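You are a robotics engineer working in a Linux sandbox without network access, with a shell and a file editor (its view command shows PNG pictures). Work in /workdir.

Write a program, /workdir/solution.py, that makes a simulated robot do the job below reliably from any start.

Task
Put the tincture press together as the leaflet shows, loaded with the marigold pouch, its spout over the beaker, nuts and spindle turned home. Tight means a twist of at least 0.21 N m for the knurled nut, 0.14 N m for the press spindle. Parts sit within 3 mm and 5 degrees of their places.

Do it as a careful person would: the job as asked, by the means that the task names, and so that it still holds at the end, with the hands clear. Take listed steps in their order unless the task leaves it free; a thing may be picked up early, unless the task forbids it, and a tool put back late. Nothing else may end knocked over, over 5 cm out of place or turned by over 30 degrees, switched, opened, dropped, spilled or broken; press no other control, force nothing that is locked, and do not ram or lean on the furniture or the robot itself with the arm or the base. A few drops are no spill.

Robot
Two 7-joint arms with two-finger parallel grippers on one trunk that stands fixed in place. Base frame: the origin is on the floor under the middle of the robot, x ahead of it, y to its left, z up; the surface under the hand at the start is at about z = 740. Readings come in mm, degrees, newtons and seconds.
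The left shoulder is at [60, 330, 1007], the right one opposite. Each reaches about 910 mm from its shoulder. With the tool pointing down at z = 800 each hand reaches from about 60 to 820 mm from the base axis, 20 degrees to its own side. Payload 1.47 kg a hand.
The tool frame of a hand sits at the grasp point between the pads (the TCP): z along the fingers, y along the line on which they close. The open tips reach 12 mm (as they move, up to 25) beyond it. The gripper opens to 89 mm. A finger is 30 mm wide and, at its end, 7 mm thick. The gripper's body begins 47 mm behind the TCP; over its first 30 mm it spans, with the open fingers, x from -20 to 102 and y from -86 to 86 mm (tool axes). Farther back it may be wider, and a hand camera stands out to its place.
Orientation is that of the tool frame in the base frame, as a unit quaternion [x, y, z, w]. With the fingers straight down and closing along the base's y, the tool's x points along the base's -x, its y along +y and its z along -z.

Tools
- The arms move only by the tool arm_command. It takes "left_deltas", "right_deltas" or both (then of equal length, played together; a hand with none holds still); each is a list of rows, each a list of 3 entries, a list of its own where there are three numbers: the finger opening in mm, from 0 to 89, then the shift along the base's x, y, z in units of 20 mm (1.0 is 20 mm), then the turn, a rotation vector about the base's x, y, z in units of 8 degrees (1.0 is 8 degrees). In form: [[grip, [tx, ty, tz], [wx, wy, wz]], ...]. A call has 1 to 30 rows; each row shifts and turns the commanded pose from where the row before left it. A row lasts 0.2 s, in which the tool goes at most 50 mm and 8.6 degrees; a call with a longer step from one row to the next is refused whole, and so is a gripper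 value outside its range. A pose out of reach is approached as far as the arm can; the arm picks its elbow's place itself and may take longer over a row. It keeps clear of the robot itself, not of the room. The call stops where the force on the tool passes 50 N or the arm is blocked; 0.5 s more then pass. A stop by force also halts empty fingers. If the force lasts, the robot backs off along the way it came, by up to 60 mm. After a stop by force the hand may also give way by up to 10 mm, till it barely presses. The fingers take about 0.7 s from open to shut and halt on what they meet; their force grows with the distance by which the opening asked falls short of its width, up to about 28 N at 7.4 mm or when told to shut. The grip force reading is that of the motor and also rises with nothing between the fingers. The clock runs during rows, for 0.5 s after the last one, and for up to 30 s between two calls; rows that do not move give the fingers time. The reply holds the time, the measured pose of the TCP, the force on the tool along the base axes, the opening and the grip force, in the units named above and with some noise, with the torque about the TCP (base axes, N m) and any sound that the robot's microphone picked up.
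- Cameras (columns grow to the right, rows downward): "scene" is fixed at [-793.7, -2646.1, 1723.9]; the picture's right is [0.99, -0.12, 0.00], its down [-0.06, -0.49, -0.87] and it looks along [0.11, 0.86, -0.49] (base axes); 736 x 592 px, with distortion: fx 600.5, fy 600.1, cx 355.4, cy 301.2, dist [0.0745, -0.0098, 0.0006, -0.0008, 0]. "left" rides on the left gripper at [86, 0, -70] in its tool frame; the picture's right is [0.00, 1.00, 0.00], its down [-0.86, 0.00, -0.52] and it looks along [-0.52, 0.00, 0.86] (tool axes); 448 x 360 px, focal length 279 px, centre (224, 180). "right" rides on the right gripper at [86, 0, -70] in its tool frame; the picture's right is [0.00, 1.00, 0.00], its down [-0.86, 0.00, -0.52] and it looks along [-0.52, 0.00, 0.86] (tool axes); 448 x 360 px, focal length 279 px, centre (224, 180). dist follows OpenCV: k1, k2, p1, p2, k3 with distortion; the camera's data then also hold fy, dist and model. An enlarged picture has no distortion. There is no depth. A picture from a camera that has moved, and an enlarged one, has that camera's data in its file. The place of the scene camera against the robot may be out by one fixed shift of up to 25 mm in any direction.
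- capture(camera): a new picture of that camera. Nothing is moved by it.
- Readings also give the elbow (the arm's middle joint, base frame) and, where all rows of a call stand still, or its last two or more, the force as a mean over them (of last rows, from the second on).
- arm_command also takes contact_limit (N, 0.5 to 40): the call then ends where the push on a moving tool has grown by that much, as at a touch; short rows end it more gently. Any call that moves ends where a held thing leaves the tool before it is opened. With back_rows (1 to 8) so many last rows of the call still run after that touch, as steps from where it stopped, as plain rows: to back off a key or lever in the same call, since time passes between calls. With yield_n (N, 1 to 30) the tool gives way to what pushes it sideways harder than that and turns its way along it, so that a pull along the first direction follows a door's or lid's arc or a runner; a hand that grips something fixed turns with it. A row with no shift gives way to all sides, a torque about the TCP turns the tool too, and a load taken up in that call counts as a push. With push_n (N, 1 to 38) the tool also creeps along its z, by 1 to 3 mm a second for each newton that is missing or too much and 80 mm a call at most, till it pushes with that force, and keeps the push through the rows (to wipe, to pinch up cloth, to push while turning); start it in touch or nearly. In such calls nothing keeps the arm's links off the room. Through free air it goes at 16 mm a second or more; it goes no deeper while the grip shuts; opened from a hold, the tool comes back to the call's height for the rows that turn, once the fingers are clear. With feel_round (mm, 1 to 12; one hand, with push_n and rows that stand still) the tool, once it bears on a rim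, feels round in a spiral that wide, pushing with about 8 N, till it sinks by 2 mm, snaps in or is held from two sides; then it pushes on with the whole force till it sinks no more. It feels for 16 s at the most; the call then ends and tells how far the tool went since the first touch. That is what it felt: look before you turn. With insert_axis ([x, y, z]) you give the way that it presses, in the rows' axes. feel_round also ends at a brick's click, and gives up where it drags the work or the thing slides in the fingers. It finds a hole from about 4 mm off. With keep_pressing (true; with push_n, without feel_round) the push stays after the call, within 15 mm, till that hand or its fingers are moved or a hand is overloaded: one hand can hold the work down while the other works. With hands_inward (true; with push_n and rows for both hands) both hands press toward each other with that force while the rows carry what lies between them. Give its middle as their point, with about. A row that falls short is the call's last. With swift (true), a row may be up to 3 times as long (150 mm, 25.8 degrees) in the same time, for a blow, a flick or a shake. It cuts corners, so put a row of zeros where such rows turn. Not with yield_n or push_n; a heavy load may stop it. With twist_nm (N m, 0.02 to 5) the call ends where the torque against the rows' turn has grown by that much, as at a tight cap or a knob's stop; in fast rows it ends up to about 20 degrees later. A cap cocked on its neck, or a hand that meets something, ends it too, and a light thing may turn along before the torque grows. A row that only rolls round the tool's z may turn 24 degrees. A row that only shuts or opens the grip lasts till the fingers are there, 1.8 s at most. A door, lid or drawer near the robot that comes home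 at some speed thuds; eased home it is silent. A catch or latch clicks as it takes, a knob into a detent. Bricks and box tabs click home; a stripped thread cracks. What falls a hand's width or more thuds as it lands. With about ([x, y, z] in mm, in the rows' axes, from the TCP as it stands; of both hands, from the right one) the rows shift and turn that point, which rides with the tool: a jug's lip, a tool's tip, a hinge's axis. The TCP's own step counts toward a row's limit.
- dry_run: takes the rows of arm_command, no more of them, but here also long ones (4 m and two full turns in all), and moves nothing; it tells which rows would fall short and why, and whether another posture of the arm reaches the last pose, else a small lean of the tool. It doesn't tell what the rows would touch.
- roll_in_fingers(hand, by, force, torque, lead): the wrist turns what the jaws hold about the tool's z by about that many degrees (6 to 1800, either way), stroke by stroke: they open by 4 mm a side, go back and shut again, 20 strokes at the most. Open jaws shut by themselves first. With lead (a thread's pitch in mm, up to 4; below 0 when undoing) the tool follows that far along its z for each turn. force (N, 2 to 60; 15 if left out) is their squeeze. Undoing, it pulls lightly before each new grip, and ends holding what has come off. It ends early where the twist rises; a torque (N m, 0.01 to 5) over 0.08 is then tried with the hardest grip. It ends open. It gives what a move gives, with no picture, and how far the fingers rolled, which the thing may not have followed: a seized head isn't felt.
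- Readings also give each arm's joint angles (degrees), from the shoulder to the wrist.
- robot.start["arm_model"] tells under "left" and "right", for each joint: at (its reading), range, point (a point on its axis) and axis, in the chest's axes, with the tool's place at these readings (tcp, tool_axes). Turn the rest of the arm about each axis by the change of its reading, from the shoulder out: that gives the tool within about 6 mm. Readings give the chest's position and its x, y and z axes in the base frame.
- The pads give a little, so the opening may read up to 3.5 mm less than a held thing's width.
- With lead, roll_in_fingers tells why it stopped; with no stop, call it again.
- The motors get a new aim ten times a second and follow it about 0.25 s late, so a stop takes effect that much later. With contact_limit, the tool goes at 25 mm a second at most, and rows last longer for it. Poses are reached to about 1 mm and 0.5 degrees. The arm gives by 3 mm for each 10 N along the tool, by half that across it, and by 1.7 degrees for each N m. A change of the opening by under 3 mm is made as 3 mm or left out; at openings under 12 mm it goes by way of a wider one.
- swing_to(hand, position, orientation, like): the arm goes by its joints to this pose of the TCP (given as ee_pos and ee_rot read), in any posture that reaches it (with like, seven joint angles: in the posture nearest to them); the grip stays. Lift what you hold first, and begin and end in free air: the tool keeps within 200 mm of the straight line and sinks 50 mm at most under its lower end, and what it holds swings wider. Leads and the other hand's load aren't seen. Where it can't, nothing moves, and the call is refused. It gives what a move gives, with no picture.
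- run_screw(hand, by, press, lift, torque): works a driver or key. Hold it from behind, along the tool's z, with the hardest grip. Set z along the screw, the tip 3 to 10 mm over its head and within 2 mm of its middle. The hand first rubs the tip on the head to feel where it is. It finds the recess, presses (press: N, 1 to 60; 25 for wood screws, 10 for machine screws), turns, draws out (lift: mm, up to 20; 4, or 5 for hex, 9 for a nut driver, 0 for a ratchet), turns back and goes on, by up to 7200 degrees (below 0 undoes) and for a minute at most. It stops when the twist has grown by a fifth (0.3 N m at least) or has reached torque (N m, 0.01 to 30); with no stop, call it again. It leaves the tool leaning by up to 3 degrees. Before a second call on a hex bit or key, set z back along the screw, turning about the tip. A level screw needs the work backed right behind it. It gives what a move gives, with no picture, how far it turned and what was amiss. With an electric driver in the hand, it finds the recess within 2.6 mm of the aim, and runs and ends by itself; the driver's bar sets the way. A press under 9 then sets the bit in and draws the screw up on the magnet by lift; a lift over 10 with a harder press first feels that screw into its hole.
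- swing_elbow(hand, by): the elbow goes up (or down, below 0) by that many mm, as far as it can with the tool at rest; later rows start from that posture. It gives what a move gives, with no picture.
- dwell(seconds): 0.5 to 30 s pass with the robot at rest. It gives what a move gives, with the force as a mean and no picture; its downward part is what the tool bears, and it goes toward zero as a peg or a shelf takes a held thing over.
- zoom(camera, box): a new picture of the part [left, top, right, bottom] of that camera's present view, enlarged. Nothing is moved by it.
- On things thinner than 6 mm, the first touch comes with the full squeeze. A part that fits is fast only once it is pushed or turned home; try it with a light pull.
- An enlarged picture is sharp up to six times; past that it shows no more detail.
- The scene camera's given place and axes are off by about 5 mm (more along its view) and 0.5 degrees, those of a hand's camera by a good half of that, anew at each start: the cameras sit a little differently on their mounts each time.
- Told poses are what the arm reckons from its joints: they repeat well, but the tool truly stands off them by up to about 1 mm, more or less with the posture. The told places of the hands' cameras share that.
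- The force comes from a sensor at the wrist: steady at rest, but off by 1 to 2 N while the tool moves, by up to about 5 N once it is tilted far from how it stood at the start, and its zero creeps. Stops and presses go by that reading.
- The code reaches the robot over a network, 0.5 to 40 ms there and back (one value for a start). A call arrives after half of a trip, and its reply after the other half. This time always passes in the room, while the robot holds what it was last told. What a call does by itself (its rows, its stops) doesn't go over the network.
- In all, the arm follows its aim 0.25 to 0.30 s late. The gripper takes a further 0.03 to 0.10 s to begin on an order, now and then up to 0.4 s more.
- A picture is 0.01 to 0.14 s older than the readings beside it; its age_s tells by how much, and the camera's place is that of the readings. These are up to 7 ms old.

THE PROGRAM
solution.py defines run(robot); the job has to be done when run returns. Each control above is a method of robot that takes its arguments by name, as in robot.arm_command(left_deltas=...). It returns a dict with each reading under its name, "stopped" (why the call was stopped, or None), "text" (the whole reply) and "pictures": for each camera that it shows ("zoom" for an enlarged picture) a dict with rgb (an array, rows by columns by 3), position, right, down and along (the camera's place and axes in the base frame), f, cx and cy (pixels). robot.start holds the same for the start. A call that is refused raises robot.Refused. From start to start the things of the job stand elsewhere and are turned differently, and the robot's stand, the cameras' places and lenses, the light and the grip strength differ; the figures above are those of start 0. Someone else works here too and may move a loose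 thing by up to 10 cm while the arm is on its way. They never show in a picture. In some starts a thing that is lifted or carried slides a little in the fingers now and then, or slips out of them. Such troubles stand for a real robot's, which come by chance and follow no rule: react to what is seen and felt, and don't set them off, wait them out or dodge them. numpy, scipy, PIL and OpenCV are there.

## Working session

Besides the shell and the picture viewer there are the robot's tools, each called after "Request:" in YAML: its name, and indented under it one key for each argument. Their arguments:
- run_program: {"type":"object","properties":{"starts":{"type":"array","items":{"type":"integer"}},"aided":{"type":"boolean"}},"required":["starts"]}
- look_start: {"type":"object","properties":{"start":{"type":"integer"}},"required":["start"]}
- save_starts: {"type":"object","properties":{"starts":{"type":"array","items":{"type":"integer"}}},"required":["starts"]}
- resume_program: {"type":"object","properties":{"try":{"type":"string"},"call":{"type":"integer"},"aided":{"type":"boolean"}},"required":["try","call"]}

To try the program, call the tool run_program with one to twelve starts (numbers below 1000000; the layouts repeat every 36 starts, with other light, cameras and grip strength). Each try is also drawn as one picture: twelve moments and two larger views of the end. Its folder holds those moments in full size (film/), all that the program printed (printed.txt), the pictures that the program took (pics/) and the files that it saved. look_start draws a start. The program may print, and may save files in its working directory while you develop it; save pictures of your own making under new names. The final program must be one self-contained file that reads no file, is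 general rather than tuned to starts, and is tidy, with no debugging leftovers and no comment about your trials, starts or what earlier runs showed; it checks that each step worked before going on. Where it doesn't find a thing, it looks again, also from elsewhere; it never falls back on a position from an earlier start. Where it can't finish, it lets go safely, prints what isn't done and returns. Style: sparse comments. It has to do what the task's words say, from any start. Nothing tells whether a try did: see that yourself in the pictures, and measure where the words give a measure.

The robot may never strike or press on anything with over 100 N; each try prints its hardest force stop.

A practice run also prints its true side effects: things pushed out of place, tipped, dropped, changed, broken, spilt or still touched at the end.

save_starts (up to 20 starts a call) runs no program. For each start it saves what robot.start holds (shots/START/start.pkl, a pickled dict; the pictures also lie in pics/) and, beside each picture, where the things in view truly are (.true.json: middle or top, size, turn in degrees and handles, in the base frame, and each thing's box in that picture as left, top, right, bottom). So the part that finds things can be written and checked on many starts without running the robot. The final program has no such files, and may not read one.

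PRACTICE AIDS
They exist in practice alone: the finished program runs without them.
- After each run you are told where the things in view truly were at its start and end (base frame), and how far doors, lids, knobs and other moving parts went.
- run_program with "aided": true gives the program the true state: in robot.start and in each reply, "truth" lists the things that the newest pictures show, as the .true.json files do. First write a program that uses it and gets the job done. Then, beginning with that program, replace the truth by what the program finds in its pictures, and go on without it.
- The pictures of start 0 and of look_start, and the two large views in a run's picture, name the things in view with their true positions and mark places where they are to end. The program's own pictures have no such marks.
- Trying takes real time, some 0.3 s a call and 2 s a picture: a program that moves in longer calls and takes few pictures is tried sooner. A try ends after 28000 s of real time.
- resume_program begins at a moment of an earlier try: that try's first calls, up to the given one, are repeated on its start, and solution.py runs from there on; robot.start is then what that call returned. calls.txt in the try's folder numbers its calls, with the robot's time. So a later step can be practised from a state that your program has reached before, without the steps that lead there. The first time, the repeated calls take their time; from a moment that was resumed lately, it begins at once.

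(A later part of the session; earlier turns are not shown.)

```bash
cd /workdir && cat src/e_arm.py src/f_plan.py
```

```text
# ---------------------------------------------------------------- the arms

REACH = 644  # from the shoulder to the wrist


class Arm:
    def __init__(self, robot, hand):
        self.robot, self.hand = robot, hand
        self.side = 1 if hand == "left" else -1
        self.shoulder = np.add(robot.start["chest position"], robot.start["arm_model"][hand]["point"][1])
        self.mount, self.table_tint = np.eye(4), np.zeros(2)
        self.opening, self.load, self.width, self.grasp, self.source = 89.0, None, None, None, None
        self.rest = tool_pose((340, 410 * self.side, 1130), 0, 20)
        self.read(robot.start)
        self.aim, self.free_force, self.free_torque = self.tool, self.force, self.torque
        first = robot.start["pictures"][hand]
        axes = Rotation.from_matrix(np.stack([first[axis] for axis in ("right", "down", "along")], 1))
        self.camera = inverse(self.tool) @ pose(first["position"], axes.as_rotvec(degrees=True))
        self.focal, self.frame = first["f"], np.array(first["rgb"].shape[1::-1])

    def read(self, reply):
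        self.tool = pose(reply[self.hand + "_ee_pos"], Rotation.from_quat(reply[self.hand + "_ee_rot"]).as_rotvec(degrees=True))
        self.force = np.array(reply.get(self.hand + "_mean force", reply[self.hand + "_contact_force"]))
        self.torque = np.array(reply[self.hand + "_wrist_torque"])
        self.gap, self.effort = reply[self.hand + "_finger_gap"], reply[self.hand + "_grasp_force"]
        self.joints, self.stopped = reply[self.hand + "_joint angles"], reply["stopped"]
        if self.load:
            self.load.place = self.tool @ self.grasp

    def rows(self, poses):
        """The rows that lead through the poses, in the tenths of a mm that the arm counts in."""
        shifts = np.diff(np.round([T[:3, 3] for T in poses], 1), axis=0) / 20
        return [[self.opening, shift.tolist(), (turn_between(*pair) / 8).tolist()]
                for shift, pair in zip(shifts, itertools.pairwise(poses))]

    def play(self, poses, **options):
        """Commands these poses one after the other; False if the arm stopped on the way."""
        aims = [self.aim]
        for T in poses:
            last = aims[-1]
            shift, turn = (T - last)[:3, 3], turn_between(last, T)
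            count = int(max(length(shift) / 48, length(turn) / 8.4)) + 1
            aims += [pose(k / count * shift) @ turned(last, k / count * turn, last[:3, 3]) for k in range(1, count + 1)]
        rows = self.rows(aims)
        for first in range(0, len(rows), 30):
            self.read(self.robot.arm_command(**{self.hand + "_deltas": rows[first:first + 30]}, **options))
            if self.stopped:
                self.aim = self.tool
                if "row's line" in self.stopped:
                    way = unit((aims[-1] - aims[0])[:3, 3])
                    self.aim = pose(way * (way @ (self.tool - aims[0])[:3, 3])) @ aims[0]
                break
        else:
            self.aim = aims[-1]
        if self.load and not self.holds(self.width):
            part, self.load = self.load, None
            raise Lost(f"the {part.kind.name} slipped from the fingers")
        return not self.stopped

    def can_follow(self, poses):
        rows = self.rows([self.aim, *poses[::-1][::1 + len(poses) // 30][::-1]])
        reply = self.robot.dry_run(**{self.hand + "_deltas": rows})
        log("DRY", reply["text"]) if "fall short" in reply["text"] else None  # DEV
        return "fall short" not in reply["text"]

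    def move(self, poses):
        """Goes through poses that should be free, and comes to rest."""
        arrived = self.play(poses + poses[-1:] * 3)
        miss, twist = (self.tool - self.aim)[:3, 3], turn_between(self.aim, self.tool)
        log("MISS", miss, twist) if length(miss) > 1.6 or length(twist) > 0.9 else None  # DEV
        # The tool moves in steps of 1 mm and 0.6 degrees; a miss of more than half a step means that the aim is off.
        self.aim = pose(miss - np.clip(miss, -0.6, 0.6)) @ turned(self.aim, twist - np.clip(twist, -0.35, 0.35), self.aim[:3, 3])
        if not arrived or length(miss) > 5:
            raise Trouble(f"the {self.hand} arm was stopped on its way")

    def settle(self, T, point):
        """Goes to T, and then by whole steps till this point of the tool frame is as near its place as it can be."""
        self.move([T])
        for _ in range(3):
            miss = apply(T, point) - apply(self.tool, point)
            self.move([pose(np.round(miss)) @ self.tool])
            if np.abs(apply(T, point) - apply(self.tool, point))[:2].max() < 0.65:
                return

    def probe(self, rise, limit, gently=(0, 0)):
        """Goes up or down till it feels limit newtons, at a creep over so many mm at the start and the end; True at a touch."""
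        steps, distance = [0.0], abs(rise)
        while steps[-1] < distance:
            creep = steps[-1] < gently[0] or steps[-1] >= distance - gently[1]
            steps.append(min(steps[-1] + 1, distance) if creep else min(steps[-1] + 4.5, distance - gently[1]))
        if distance < 0.5 or self.play([raised(self.aim, np.sign(rise) * step) for step in steps[1:]], contact_limit=limit):
            return False
        if "as much as was asked" not in self.stopped:
            raise Trouble(f"the {self.hand} arm was stopped on its way")
        return True

    def grip(self, opening):
        self.opening = float(np.clip(opening, 0, 89))
        self.play([self.aim])

    def tare(self):
        self.free_force, self.free_torque = self.force, self.torque

    def holds(self, width):
        return abs(self.gap - width) < 2.6 and "left the tool" not in (self.stopped or "")

    def swing(self, T):
        """Goes to T by the joints, into the plain elbow-up posture."""
        like = [-20, -50, 8, 140, 10, 60, -10]
        orientation = Rotation.from_matrix(T[:3, :3]).as_quat().tolist()
        self.read(self.robot.swing_to(hand=self.hand, position=T[:3, 3].tolist(), orientation=orientation, like=like))
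        self.aim = self.tool

    def coordinates(self, T):
        """Position, yaw, tilt and roll, with the yaw counted on from the arm's own bearing as the wrist does."""
        (yaw, tilt, roll), out = tool_angles(T), bearing(T[:3, 3] - self.shoulder)
        return np.array([*T[:3, 3], out + wrap(yaw - out), tilt, roll])

    def posture(self, tools):
        """For each pose the room left to the joints' limits (about in mm, below 0 out of reach), the wrist and the elbow."""
        tcp, z = tools[:, :3, 3], tools[:, :3, 2]
        out = unit((tcp - 247 * z - self.shoulder) * (1, 1, 0))
        forearm = out
        for _ in range(4):
            bend = unit(forearm - z * (forearm * z).sum(1)[:, None])
            bend *= np.sign((bend * np.cross(np.cross(out, UP), z)).sum(1))[:, None]
            wrist = tcp - 247 * z - 76 * bend
            far = length(wrist - self.shoulder)
            line = (wrist - self.shoulder) / far[:, None]
            under = unit(line * line[:, 2:] - UP)
            corner = np.arccos(np.clip((far ** 2 + 351.2 ** 2 - 297.7 ** 2) / (2 * 351.2 * far), -1, 1))[:, None]
            forearm = np.cos(corner + 0.222) * line + np.sin(corner + 0.222) * under
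        elbow = wrist - 351.2 * (np.cos(corner) * line + np.sin(corner) * under)
        pitch = np.degrees(np.arctan2((forearm * bend).sum(1), (forearm * z).sum(1)))
        roll = np.degrees(np.arccos(np.clip((bend * tools[:, :3, 0]).sum(1), -1, 1)))
        room = np.min([REACH - far, far - 205, 3 * (pitch - 16), 3 * (160 - roll)], 0)
        return room, wrist, elbow

    def within_reach(self, tools):
        """The poses, drawn in toward the shoulder where they are too far out."""
        for _ in range(4):
            out = self.posture(tools)[1] - self.shoulder
            tools = pose(-unit(out * (1, 1, 0)) * np.maximum(length(out) - REACH + 5, 0)[:, None]) @ tools
        return tools

    def capture(self):
        return Picture(self.robot.capture(camera=self.hand)["pictures"][self.hand], self)

    def zoom(self, box):
        return Picture(self.robot.zoom(camera=self.hand, box=[float(v) for v in box])["pictures"]["zoom"], self)

    def close_up(self, points):
        """An enlarged picture that holds these points."""
        local = apply(inverse(self.tool @ self.camera @ self.mount), points)
        pixels = self.frame / 2 + self.focal * local[:, :2] / np.maximum(local[:, 2:], 20)
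        low, high = np.clip([pixels.min(0), pixels.max(0)], 0, self.frame)
        size = self.frame * np.clip(((high - low + 10) / self.frame).max(), 1 / 6, 1)
        corner = np.clip((low + high - size) / 2, 0, self.frame - size)
        return self.zoom([*corner, *(corner + size)]) if size[0] < self.frame[0] else self.capture()

    def overview(self):
        """The whole view at twice the size, pieced together from four enlarged quarters brought to one exposure."""
        whole = self.capture()
        width, height = self.frame // 2
        corners = [(u, v) for v in (0, height) for u in (0, width)]
        quarters = [self.zoom([u, v, u + width, v + height]).rgb for u, v in corners]
        gains = [whole.rgb[v:v + height, u:u + width].mean() / rgb.mean() for (u, v), rgb in zip(corners, quarters)]
        quarters = [(rgb * gain / max(gains)).astype(np.uint8) for rgb, gain in zip(quarters, gains)]
        whole.rgb = np.vstack([np.hstack(quarters[:2]), np.hstack(quarters[2:])])
        whole.f, whole.centre = 2 * whole.f, 2 * whole.centre + 0.5
        return whole


# ---------------------------------------------------------------- room to move

def gaps(balls, prisms, give=0.0):
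    """The distance from each ball (x, y, z, radius) to each upright prism, whose top is taken lower by give."""
    x, y, yaw, half_x, half_y, radius, bore, top = prisms.T.astype(np.float32)
    balls = balls.astype(np.float32)[..., None]
    dx, dy = balls[..., 0, :] - x, balls[..., 1, :] - y
    cos, sin = np.cos(np.radians(yaw)), np.sin(np.radians(yaw))
    across = np.hypot(np.maximum(abs(dx * cos + dy * sin) - half_x, 0), np.maximum(abs(dy * cos - dx * sin) - half_y, 0))
    across = np.maximum(np.maximum(across - radius, bore - across), 0)
    return np.hypot(across, np.maximum(balls[..., 2, :] - top + give, 0)) - balls[..., 3, :]


def as_balls(points):
    return np.column_stack([points, np.zeros(len(points))])


def block(x0, x1, y0, y1, top):
    return [(x0 + x1) / 2, (y0 + y1) / 2, 0, abs(x1 - x0) / 2, abs(y1 - y0) / 2, 0, 0, top]


def clearance(arm, tools, balls, prisms, give=0.0):
    """For each pose and each prism near by, the least distance from the balls that the tool carries and from the forearm."""
    _, wrist, elbow = arm.posture(tools)
    links = wrist[:, None] + np.array([0, 0.25, 0.5])[:, None] * (elbow - wrist)[:, None]
    centres = np.concatenate([apply(tools, balls[:, :3]), links], 1)
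    radii = np.broadcast_to(np.append(balls[:, 3], [60, 55, 55])[:, None], (*centres.shape[:2], 1))
    balls = np.concatenate([centres, radii], -1)
    near = gaps(balls[:, ::5].reshape(-1, 4), prisms).min(0) < 120
    near[0] = True
    return np.vstack([gaps(batch, prisms[near], give).min(1) for batch in np.array_split(balls, 1 + len(tools) // 40)])


def route(arm, goal, prisms):
    """Poses that lead up, across and down to the goal, as low as the prisms allow, and less tilted aloft if need be."""
    balls = gripper_balls(max(arm.gap, arm.opening))
    if arm.load:
        balls = np.vstack([balls, as_balls(apply(arm.grasp, arm.load.shape.corners()))])
    start, end = arm.coordinates(arm.aim), arm.coordinates(goal)
    for most, height in grid((90, 30), np.arange(min(start[2], end[2]), 1220, 20)):
        corners = np.array([start, start, end, end])
        corners[1:3, 2] = np.maximum(corners[1:3, 2], height)
        corners[1:3, 4] = np.clip(corners[1:3, 4], -most, most)
        legs = [np.linspace(a, b, 1 + int(np.ceil(max(length((b - a)[:3]) / 44, length((b - a)[3:]) / 7.8))))
                for a, b in itertools.pairwise(corners)]
        path, across = np.vstack(legs), np.repeat([False, True, False], [len(leg) for leg in legs])
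        tools = arm.within_reach(tool_pose(path[:, :3], *path[:, 3:].T))
        crooked = (length(tools[:, :3, 3] - path[:, :3]) > 3) | (most < 90)
        free = clearance(arm, tools, balls, prisms).min(1)
        aloft = apply(tools[across], balls[:, :3])[..., 2].min() > TABLE + (80 if arm.load else 135)
        if aloft and free[across].min() > 18 and (free[crooked] > 8).all() and arm.posture(tools)[0].min() > -3:
            return list(tools[np.append(length(np.diff(path, axis=0)) > 0.01, True)])
    raise Trouble(f"the {arm.hand} arm has no free way")


# ---------------------------------------------------------------- choosing a hold

Grip = collections.namedtuple("Grip", "width holds costs")
PLAY = 16  # by which the fingers are wider than a part when they come down round it
TILTS = (-20, -10, 0, 5, 10, 15, 20, 25, 30, 36, 42)


def pinch(width, low, ways, tilts=TILTS, gain=4):
    """The poses of the tool, in a part's frame, that hold it about the axis of each way (a pose and its cost)."""
    holds, costs = [], []
    for tilt in tilts:
        # The pads' lower corner stays at the height low, and the axis crosses their end up to gain higher.
        inset = np.clip(gain / np.tan(np.radians(max(abs(tilt), 1))), gain + 1, 15) * (1 if tilt >= 0 else -1)
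        hold = tool_pose((-inset, 0, low), 0, tilt) @ pose((15 * np.sign(inset), 0, -finger_reach(width)))
        holds += [way @ hold for way, _ in ways]
        costs += [cost + (tilt / 10) ** 2 * (2 if tilt < 0 else 1) for _, cost in ways]
    return Grip(width, np.array(holds), np.array(costs))


@functools.cache
def grips_of(kind):
    """The ways to grip a kind; only the first is sure enough to mount it."""
    if kind is PAN:
        ways = [(spin(angle) @ pose((48.6, 0, 0)) @ spin(turn), 0) for angle in (0, 25, 50, 130, 150, -150, -130, -50, -25) for turn in (90, -90)]
        grip = pinch(kind.width, kind.low, ways, (-10, -5, 0, 5, 10, 15))
        return [grip._replace(costs=grip.costs + [abs(tool_angles(hold)[1]) for hold in grip.holds])]
    if kind is BAR:
        sides = [(pose((0, along, 0)) @ spin(90), abs(along) / 3) for along in (0, -25, 25)]
        return [pinch(kind.width, kind.low, sides), pinch(23.7, 17.3, [(spin(angle), 20) for angle in range(0, 180, 20)], gain=1.5)]
    return [pinch(kind.width, kind.low, [(np.eye(4), 0)])]


def waist_grip(part, height, width):
    """The ways to grip a part that has tipped over, at this height of its own, with the pads' lower corner."""
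    waist, holds, costs = apply(part.place, height * UP), [], []
    inset = np.clip((waist[2] - TABLE - 2) / 1.42, 2.5, 12)
    for side, tilt in grid((-90, 90), np.arange(-30, 61, 10)):
        tool = tool_pose(waist, bearing(part.place[:3, 1]) + side, tilt)
        holds.append(inverse(part.place) @ tool @ pose((np.sign(tilt) * (15 - inset), 0, inset - finger_reach(width))))
        costs.append((tilt / 20) ** 2)
    return Grip(width, np.array(holds), np.array(costs))


def release(part, hold):
    """The cost of letting go a tipped part that is held so, and its pose then: as upright and as low as the hand allows."""
    kind, balls, options = part.kind, gripper_balls(part.kind.waists[0][1]), []
    for tilt in (0,) if kind.rack else (tilt for tilt in (0, 30, 60, 75) if tilt < lean_of(part.place) - 55):
        T = pose(turn=(0, tilt, 0))
        foot = apply(T, kind.shape.corners())[:, 2].min()
        hand = (apply(T @ hold, balls[:, :3])[:, 2] - balls[:, 3]).min() - 8
        drop = 0 if kind.rack else max(foot - hand, 0)
        options.append((drop + tilt / 2, raised(T, drop - foot)))
    return min(options, key=lambda option: option[0])


def strain(arm, tools, gap, prisms, rise):
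    """What each of these poses costs for being near things or near the end of the reach, also when raised by rise."""
    flat = tools.reshape(-1, 4, 4)
    room = np.minimum(arm.posture(flat)[0], arm.posture(raised(flat, rise))[0])
    turn = wrap(yaw_of(flat) - bearing(flat[:, :3, 3] - arm.shoulder))
    able = (room > 6) & (np.abs(turn) < 150) & (arm.side * flat[:, 1, 3] > -260) & (flat[:, 2, 2] < -0.15)
    cost = np.full(len(flat), np.inf)
    if able.any():
        free = np.maximum(clearance(arm, flat[able], gripper_balls(gap), prisms, 4), 0.1)
        cramped = np.where(free.min(1) > 3.5, (300 / free ** 2).sum(1), np.inf)
        cost[able] = cramped + 150 / (room[able] + 5) + (turn[able] / 80) ** 2
    return cost.reshape(tools.shape[:-2])


class Station:
    """Places where a part is taken or left, with the strain of each arm, hold and turn of the part there."""

    def __init__(self, arms, kind, grip, places, prisms, play=PLAY, rise=None):
        turns = spin(np.arange(0, 360 if abs(places[0][2, 2]) > 0.9 else 1, kind.period or 10))
        self.arms, self.grip, self.places = arms, grip, np.vstack([place @ turns for place in places])
        tools = self.places @ grip.holds[:, None]
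        self.costs = np.array([strain(arm, tools, grip.width + play, prisms, rise or kind.lift) for arm in arms])


Carry = collections.namedtuple("Carry", "cost arm width hold source target")


def best_carry(source, target):
    """The cheapest way to bring a part from one station to another."""
    total = source.costs.min(2) + target.costs.min(2) + source.grip.costs
    arm, hold = best = np.unravel_index(total.argmin(), total.shape)
    ends = [end.places[end.costs[best].argmin()] for end in (source, target)]
    return Carry(total[best], source.arms[arm], source.grip.width, source.grip.holds[hold], *ends)


def best_stroke(arms, part, prisms):
    """The arm, the starting pose and the clockwise sweep with which a threaded part is turned best."""
    _, holds, costs = grips_of(part.kind)[0]
    tools = pose(part.at) @ spin(np.arange(360, 0, -10)) @ holds[:, None]
    first = worst = np.array([strain(arm, tools, part.kind.width + 10, prisms, 35) for arm in arms]) + costs[:, None]
    totals = []
    for steps in range(1, 22):
        worst = np.maximum(worst, np.roll(first, -steps, 2))
        totals.append(worst + 400 / steps)
    steps, arm, *start = np.unravel_index(np.argmin(totals), np.shape(totals))
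    if np.isinf(np.min(totals)):
        raise Trouble(f"no arm can turn the {part.kind.name}")
    return arms[arm], tools[tuple(start)], 10 * (steps + 1)
```

```bash
cd /workdir && cat src/g_bench.py src/i_run.py dev/hook.py dev/go.py dev/e10.py
```

```text
# ---------------------------------------------------------------- the bench

CELLS = plane(NEAR_CORNER, FAR_CORNER, TABLE, 5)


class Bench:
    """What is known of the things on the table, and how the arms get about among them."""

    def __init__(self, robot):
        self.robot = robot
        self.arms = [Arm(robot, hand) for hand in ("left", "right")]
        self.press, self.loose = [], []
        self.fixtures = np.array([block(-100, 110, -280, 280, 1080)])
        self.free_table, self.racks = np.zeros((0, 4)), []
        self.surveys = 0

    def parts(self, but=None):
        return [part for part in self.press + self.loose if part is not but]

    def prisms(self, but=None):
        return np.vstack([self.fixtures, *(part.shape.prisms(part.place) for part in self.parts(but))])

    def missing(self):
        wanted = collections.Counter(step.kind for step in LEAFLET)
        wanted.subtract(part.kind for part in self.parts() + [arm.load for arm in self.arms if arm.load])
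        return list(wanted.elements())

    def travel(self, arm, goal):
        path = route(arm, goal, self.prisms())
        if not arm.can_follow(path):
            arm.move(route(arm, tool_pose((*arm.aim[:2, 3], 1130), *tool_angles(arm.aim)), self.prisms()))
            arm.swing(arm.rest)
            path = route(arm, goal, self.prisms())
            if not arm.can_follow(path):
                raise Trouble(f"the {arm.hand} arm can't get there")
        arm.move(path)

    def park(self, arm):
        if length((arm.aim - arm.rest)[:3, 3]) > 5:
            self.travel(arm, arm.rest)
        if abs(arm.joints[2]) > 25:
            arm.swing(arm.rest)

    def go(self, arm, goal, afresh=False):
        """Brings one hand to the goal with the other out of the way; afresh, it first undoes a twisted posture."""
        for other in self.arms:
            if other is not arm or (afresh and abs(arm.joints[2]) > 25):
                self.park(other)
        self.travel(arm, goal)

    def overviews(self):
        """Pictures of the whole table, from somewhat different places each time."""
        shift = [(0, 0, 0), (-20, 45, 0), (-20, -45, 0), (-50, 0, 0)][self.surveys % 4]
        self.surveys += 1
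        pictures = []
        for arm in self.arms:
            for x, y in ((410, 130), (690, 130), (690, 390), (410, 390)):
                self.go(arm, tool_pose(np.add(shift, (x, y * arm.side, 1130)), 0, 31))
                pictures.append(arm.overview())
            arm.table_tint = table_tint(pictures[-4:])
        return pictures

    def finger_views(self, arm):
        views = []
        for gap, boxes in ((15, [(114, 183, 334, 360)]), (45, [(114, 183, 334, 360)]), (89, [(0, 206, 192, 360), (256, 206, 448, 360)])):
            arm.grip(gap)
            views += [arm.zoom(box) for box in boxes]
        return views

    def press_views(self, arm):
        """Close pictures of the base and its rods from above, with the hand turned two ways."""
        base, views = self.press[0], []
        out = bearing(base.at - arm.shoulder)
        for yaw in (out - 60, out + 60):
            self.go(arm, tool_pose(base.at + 380 * UP - 38 * heading(yaw) - 20 * heading(out), yaw, 31))
            views.append(arm.close_up(apply(base.place, grid((-120, 56), (-104, 104), [14]))))
            views += [arm.close_up(apply(rod.place, grid((-12, 12), (-12, 12), (170, 212)))) for rod in self.press[1:]]
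        return views

    def get_ready(self):
        """Calibrates the hand cameras, finds the press and its parts, and maps what else is in the way."""
        fingers = {}
        for arm in self.arms:
            arm.move([raised(arm.aim, max(0, 1100 - arm.aim[2, 3]))])
            arm.swing(arm.rest)
        for arm in self.arms:
            arm.move([tool_pose((410, 390 * arm.side, 1130), 0, 31)])
            fingers[arm] = self.finger_views(arm)
            calibrate(arm, fingers[arm])
        while not self.press:
            if self.surveys == 3:
                raise Trouble("the press base was not found")
            pictures = self.overviews()
            self.press = take_stock([BASE], spot_standing(BASE, pictures, []), pictures, [])
        self.press += [Part(ROD, self.press[0].place @ pose((*at, 0))) for at in RODS]
        for arm in self.arms[::-1]:
            views = self.press_views(arm)
            search(self.press, views, [], flat_changes(6, 1, span(3, 1)), 1.0)
            agree = calibrate(arm, fingers[arm], self.press, views)
            log("calibrated", arm.hand, agree, vec(arm.mount), self.press[0].at, yaw_of(self.press[0].place))  # DEV
        self.survey(pictures)
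        self.map_room(pictures)

    def survey(self, pictures):
        """Checks the loose parts and finds the missing ones; for those that these pictures don't show, it looks from elsewhere."""
        self.loose = [part for part in self.loose if not views_of(part, pictures, self.parts(but=part))
                      or verify(part, pictures, self.parts(but=part)) > 0.5]
        for again in range(3):
            if self.missing():
                pictures = self.overviews() if again else pictures
                likely = [part for kind in dict.fromkeys(self.missing()) for spot in (spot_standing, self.spot_tipped)
                          for part in spot(kind, pictures, self.parts())]
                self.loose += take_stock(self.missing(), likely, pictures, self.parts())
                log("SURVEY missing", [kind.name for kind in self.missing()], "odd", odd_things()); [keep(p, "survey", self.parts()) for p in pictures]  # DEV

    def spot_tipped(self, kind, pictures, others):
        """Likely parts of this kind that have tipped over, on patches of the table that nothing known explains."""
        if not self.racks:
            return []
        bare = bare_table(CELLS, pictures)
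        strange = ndimage.binary_closing(bare, iterations=12) & ~bare
        strange[strange] = gaps(as_balls(CELLS[strange]), self.prisms()).min(1) > 5
        labels, count = ndimage.label(ndimage.binary_opening(strange, np.ones((3, 3))))
        found = []
        for patch in sorted((CELLS[ndimage.binary_dilation(labels == k + 1, iterations=3)] for k in range(count)), key=len)[-10:]:
            views = sorted(pictures, key=lambda view: -view.shows(patch, others).mean() * view.scale(patch[0]))[:2]
            found += [spot_lying(kind, tilt, patch, views, others, 2.5) for tilt in kind.lies]
        return found

    def map_room(self, pictures):
        """Adds the rack, the things behind the press and the side walls to the fixtures, and notes where the table is."""
        self.racks = [Part(part.kind, pose(part.at)) for part in self.loose if part.kind.rack]
        self.fixtures = np.vstack([self.fixtures, *(part.kind.rack.prisms(part.place) for part in self.racks)])
        bare = bare_table(CELLS, pictures)
        room = 5 * ndimage.distance_transform_edt(ndimage.binary_fill_holes(bare))
        self.free_table = np.dstack([CELLS, room])[::8, ::8].reshape(-1, 4)
        strange = ~bare & (CELLS[..., 0] > self.press[0].at[0] + 60)
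        strange[strange] = gaps(as_balls(CELLS[strange]), self.prisms()).min(1) > 15
        strange = ndimage.binary_opening(strange, np.ones((5, 5)))
        fronts = ndimage.grey_opening(np.where(strange, CELLS[..., 0], FAR_CORNER[0]).min(0), 11)
        # A long straight front is the leaflet's, which leans back; anything else may rise sheer.
        runs = np.cumsum(np.abs(np.diff(fronts, prepend=0)) > 12)
        leans, blocks = np.bincount(runs)[runs] > 50, []
        for (_, leaning), columns in itertools.groupby(range(len(fronts)), lambda k: (fronts[k] // 15, leans[k])):
            columns = list(columns)
            front, ys = fronts[columns].min(), CELLS[0, columns, 1]
            steps = ((0, 50), (25, 120), (60, 200), (100, 290)) if leaning else ((0, 150), (60, 290))
            blocks += [block(front + back, front + 300, ys[0] - 5, ys[-1] + 5, TABLE + height) for back, height in steps]
        for side in (1, -1):
            y = side * max(540, *(side * part.at[1] + 160 for part in self.parts()))
            blocks.append(block(300, 1200, y, y + side * 100, 1000))
        self.fixtures = np.vstack([self.fixtures, blocks])




def run(robot):
    job, steps = Job(robot), list(LEAFLET)
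    try:
        job.get_ready()
        while steps:
            job.persist(job.fit, steps[0])
            if steps[0].pitch:
                job.persist(job.screw, steps[0])
            del steps[0]
        print("The press is put together.")
    except (Trouble, robot.Refused) as trouble:
        print(f"Stopped: {trouble}. Not done: {', '.join(step.kind.name for step in steps)}.")
    finally:
        job.clear_hands()
# ---- development hooks
import pickle as _pk, time as _tm
_LOG = open('log.txt', 'w'); _T0 = _tm.time(); _CLOCK = [0.0]; _N = [0]
np.set_printoptions(suppress=True, precision=2, linewidth=200)
def log(*a):
    print(f'[{_N[0]} {_CLOCK[0]:.0f}s rt{_tm.time() - _T0:.0f}]', *[round(float(x), 2) if isinstance(x, (float, np.floating)) else x for x in a], file=_LOG, flush=True)
LIMIT = 7500
class Spy:
    def __init__(s, robot): s.robot = robot; s.start = robot.start; s.Refused = robot.Refused; s.truth = robot.start.get('truth'); s.last = robot.start; _SPY.append(s); s.fill()
    def fill(s):
        if 'left' in s.start.get('pictures', {}) and 'arm_model' in s.start: return
        old = _pk.load(open('/workdir/shots/0/start.pkl', 'rb'))
        s.start = {**{k: v for k, v in old.items() if k != 'pictures'}, **s.start, 'pictures': {h: s.capture(camera=h)['pictures'][h] for h in ('left', 'right')}}
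    def __getattr__(s, name):
        def call(**kw):
            if _tm.time() - _T0 > LIMIT: raise RuntimeError('dev time limit')
            r = getattr(s.robot, name)(**kw); _N[0] += 1
            if 'clock' in r: _CLOCK[0] = r['clock']
            if r.get('truth'):
                s.truth = r['truth']
                for t in s.truth:
                    if t['tilt'] > 9 and t['name'] != 'leaflet': _ODD[t['name']] = (t['centre'], t['tilt'], t['yaw'])
            if 'left_elbow' in r: s.last = r
            if 'out of reach' in r['text']: log('REACH', [l for l in r['text'].split('\n') if 'out of reach' in l])
            if r.get('stopped') and 'as much as was asked' not in r['stopped']: log('STOP', r['stopped'][:110])
            for l in r['text'].split('\n'):
                if 'sound' in l or 'heard' in l or 'microphone' in l: log('SOUND', l)
            return r
        return call
_K = [0]; _ODD = {}
def odd_things():
    d = dict(_ODD); _ODD.clear(); return d
def truth_of(kind): return [(t["centre"], t["tilt"]) for t in _SPY[-1].truth or [] if kind.name in t["name"]]
def keep(p, tag, extra=None):
    _K[0] += 1
    if isinstance(extra, Part): extra = [extra]
    if isinstance(extra, list): extra = [(q.kind.name, q.place) for q in extra]
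    _pk.dump(dict(png=cv2.imencode('.png', p.rgb)[1], f=p.f, centre=p.centre, told=p.tool @ p.arm.camera, tool=p.tool, gap=p.gap0, hand=p.arm.hand,
                  mount=p.arm.mount, camera=p.arm.camera, extra=extra, tint=p.arm.table_tint, load=p.load and (p.load.kind.name, p.grasp)), open(f'k{_K[0]:03d}_{_N[0]}_{tag}.pkl', 'wb'))
_pinit = Picture.__init__
def _pi(s, data, arm): _pinit(s, data, arm); s.gap0 = arm.gap
Picture.__init__ = _pi
def vec(T): return np.r_[T[:3, 3], Rotation.from_matrix(T[:3, :3]).as_rotvec(degrees=True)]
_SPY = []
def off(part):
    L = [t for t in _SPY[-1].truth or [] if part.kind.name in t['name']]
    if not L: return ''
    t = min(L, key=lambda t: length(np.array(t['centre'][:2]) - part.at[:2]))
    if not upright(part.place) or t['tilt'] > 20:
        c = part.shape.corners(); mid = apply(part.place, (c.min(0) + c.max(0)) / 2); t = min(L, key=lambda t: length(np.array(t['centre']) - mid))
        return f"LYING err {(mid - t['centre']).round(1)} tilt {t['tilt']}/{lean_of(part.place):.1f} yaw {t['yaw']}/{bearing(part.place[:3, 2]):.0f} centre {t['centre']}"
    at = np.array([*t['centre'][:2], t['foot_top_z'][0]]); yaw = t['yaw'] + 90 * (part.kind in (PAN, BAR))
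    if part.kind is PAN: at = at + 10.3 * heading(yaw)
    return f"ERR {(part.at - at).round(1)} yaw {wrap(yaw_of(part.place) - yaw, part.kind.period) if part.kind.period else yaw:.1f} tilt {t['tilt']}/{lean_of(part.place):.1f} true {at.round(1)}"
def save_state(job, tag):
    S = dict(press=[(p.kind.name, p.place) for p in job.press], loose=[(p.kind.name, p.place) for p in job.loose], fixtures=job.fixtures, free_table=job.free_table, racks=[(p.kind.name, p.place) for p in job.racks], surveys=job.surveys,
             arms=[dict(mount=a.mount, table_tint=a.table_tint, camera=a.camera, focal=a.focal, frame=a.frame, aim=a.aim, opening=a.opening, shoulder=a.shoulder, grasp=a.grasp, width=a.width, source=a.source, load=a.load and a.load.kind.name) for a in job.arms])
    _pk.dump(S, open(f'state_{tag}_{_N[0]}.pkl', 'wb'))
KINDS = {k.name: k for k in (BASE, ROD, HEAD, *(s.kind for s in LEAFLET))}
def load_state(job, f):
    S = _pk.load(open(f, 'rb'))
    job.press, job.loose = ([Part(KINDS[n], T) for n, T in S[k]] for k in ('press', 'loose'))
    job.racks = [Part(KINDS[n], T) for n, T in S.get('racks', [])]
    job.fixtures, job.free_table, job.surveys = S['fixtures'], S['free_table'], S['surveys']
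    for a, d in zip(job.arms, S['arms']):
        a.__dict__.update(d)
        if a.load: a.load = Part(KINDS[a.load], a.tool @ a.grasp)
import traceback
def run(robot):
    job = Job(Spy(robot))
    try:
        if RESUME: load_state(job, RESUME)
        else: job.get_ready()
        for k, step in enumerate(LEAFLET):
            if not FIRST <= k < STEPS: continue
            if not (RESUME and k == FIRST and SCREW_ONLY):
                save_state(job, k)
                job.persist(job.fit, step)
            if step.pitch:
                save_state(job, f'{k}s')
                job.persist(job.screw, step)
        save_state(job, STEPS)
    except Exception:
        log('FAIL', traceback.format_exc())
    job.clear_hands()
    import resource; log('done', resource.getrusage(0).ru_maxrss // 1024, 'MB', _tm.process_time(), 's cpu')
STEPS = 13; FIRST = 0; RESUME = None; SCREW_ONLY = False
import traceback
LIMIT = 1300
def run(robot):
    job = Job(Spy(robot))
    try:
        job.get_ready()
        def true():
            arm.capture(); return np.array(truth_of(POUCH)[0][0]), truth_of(POUCH)[0][1]
        def steps(seq):
            for g in seq: arm.grip(g); gs.append((arm.gap, round(arm.force[2] - arm.free_force[2], 1)))
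        def ratchet(d):
            for g in np.arange(46.5, 52, d):
                steps([g]); steps([g - 3.1])
                if arm.gap < g - 2.4 and arm.effort < 5: break
            steps([55.5])
        plans = dict(A=lambda: steps([41.5, 44.5, 47.5, 55.5]), B=lambda: steps([44.5, 47.6, 50.7, 53.8]), C=lambda: ratchet(0.4), D=lambda: ratchet(1.0), E=lambda: steps([45.8, 48.9, 52, 55.5]))
        part = next(p for p in job.loose if p.kind is POUCH); home = part.at.copy()
        rng = np.random.default_rng(int(home[0]))
        for k in range(25):
            try:
                part = next(p for p in job.loose if p.kind is POUCH)
                st = Station(job.arms[:1], POUCH, grips_of(POUCH)[0], [part.place], job.prisms(but=part)); st.costs = st.costs + rng.uniform(0, 4, st.costs.shape); carry = best_carry(st, st)
                arm = carry.arm
                if not job.take(part, carry): continue
                place = pose(home - arm.source[:3, 3]) @ arm.source
                arm.move([raised(place, 22) @ inverse(arm.grasp)])
                before, _ = true(); tool = arm.tool; seen = arm.load.at.copy(); arm.tare()
                arm.load = None; gs = []; g0 = arm.gap; name = 'ABCDE'[k % 5]
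                plans[name]()
                arm.move([raised(arm.aim, 50)])
                after, tilt = true()
                part.place = pose((*after[:2], TABLE)); job.loose.append(part)
                locate([part], [arm.close_up(part.outline(8))], job.parts(but=part), 3)
                R = spin(yaw_of(tool))[:3, :3]
                log('DROP', name, ((after - before) @ R)[:2], ((part.at - seen) @ R)[:2], 'tilt', tilt, round(tool_angles(tool)[1]), g0, [(float(a), float(b)) for a, b in gs])
            except Trouble as e:
                log('TROUBLE', repr(e))
                for a in job.arms: job.withdraw(a)
                job.survey(job.overviews())
    except Exception:
        log('FAIL', traceback.format_exc())
```

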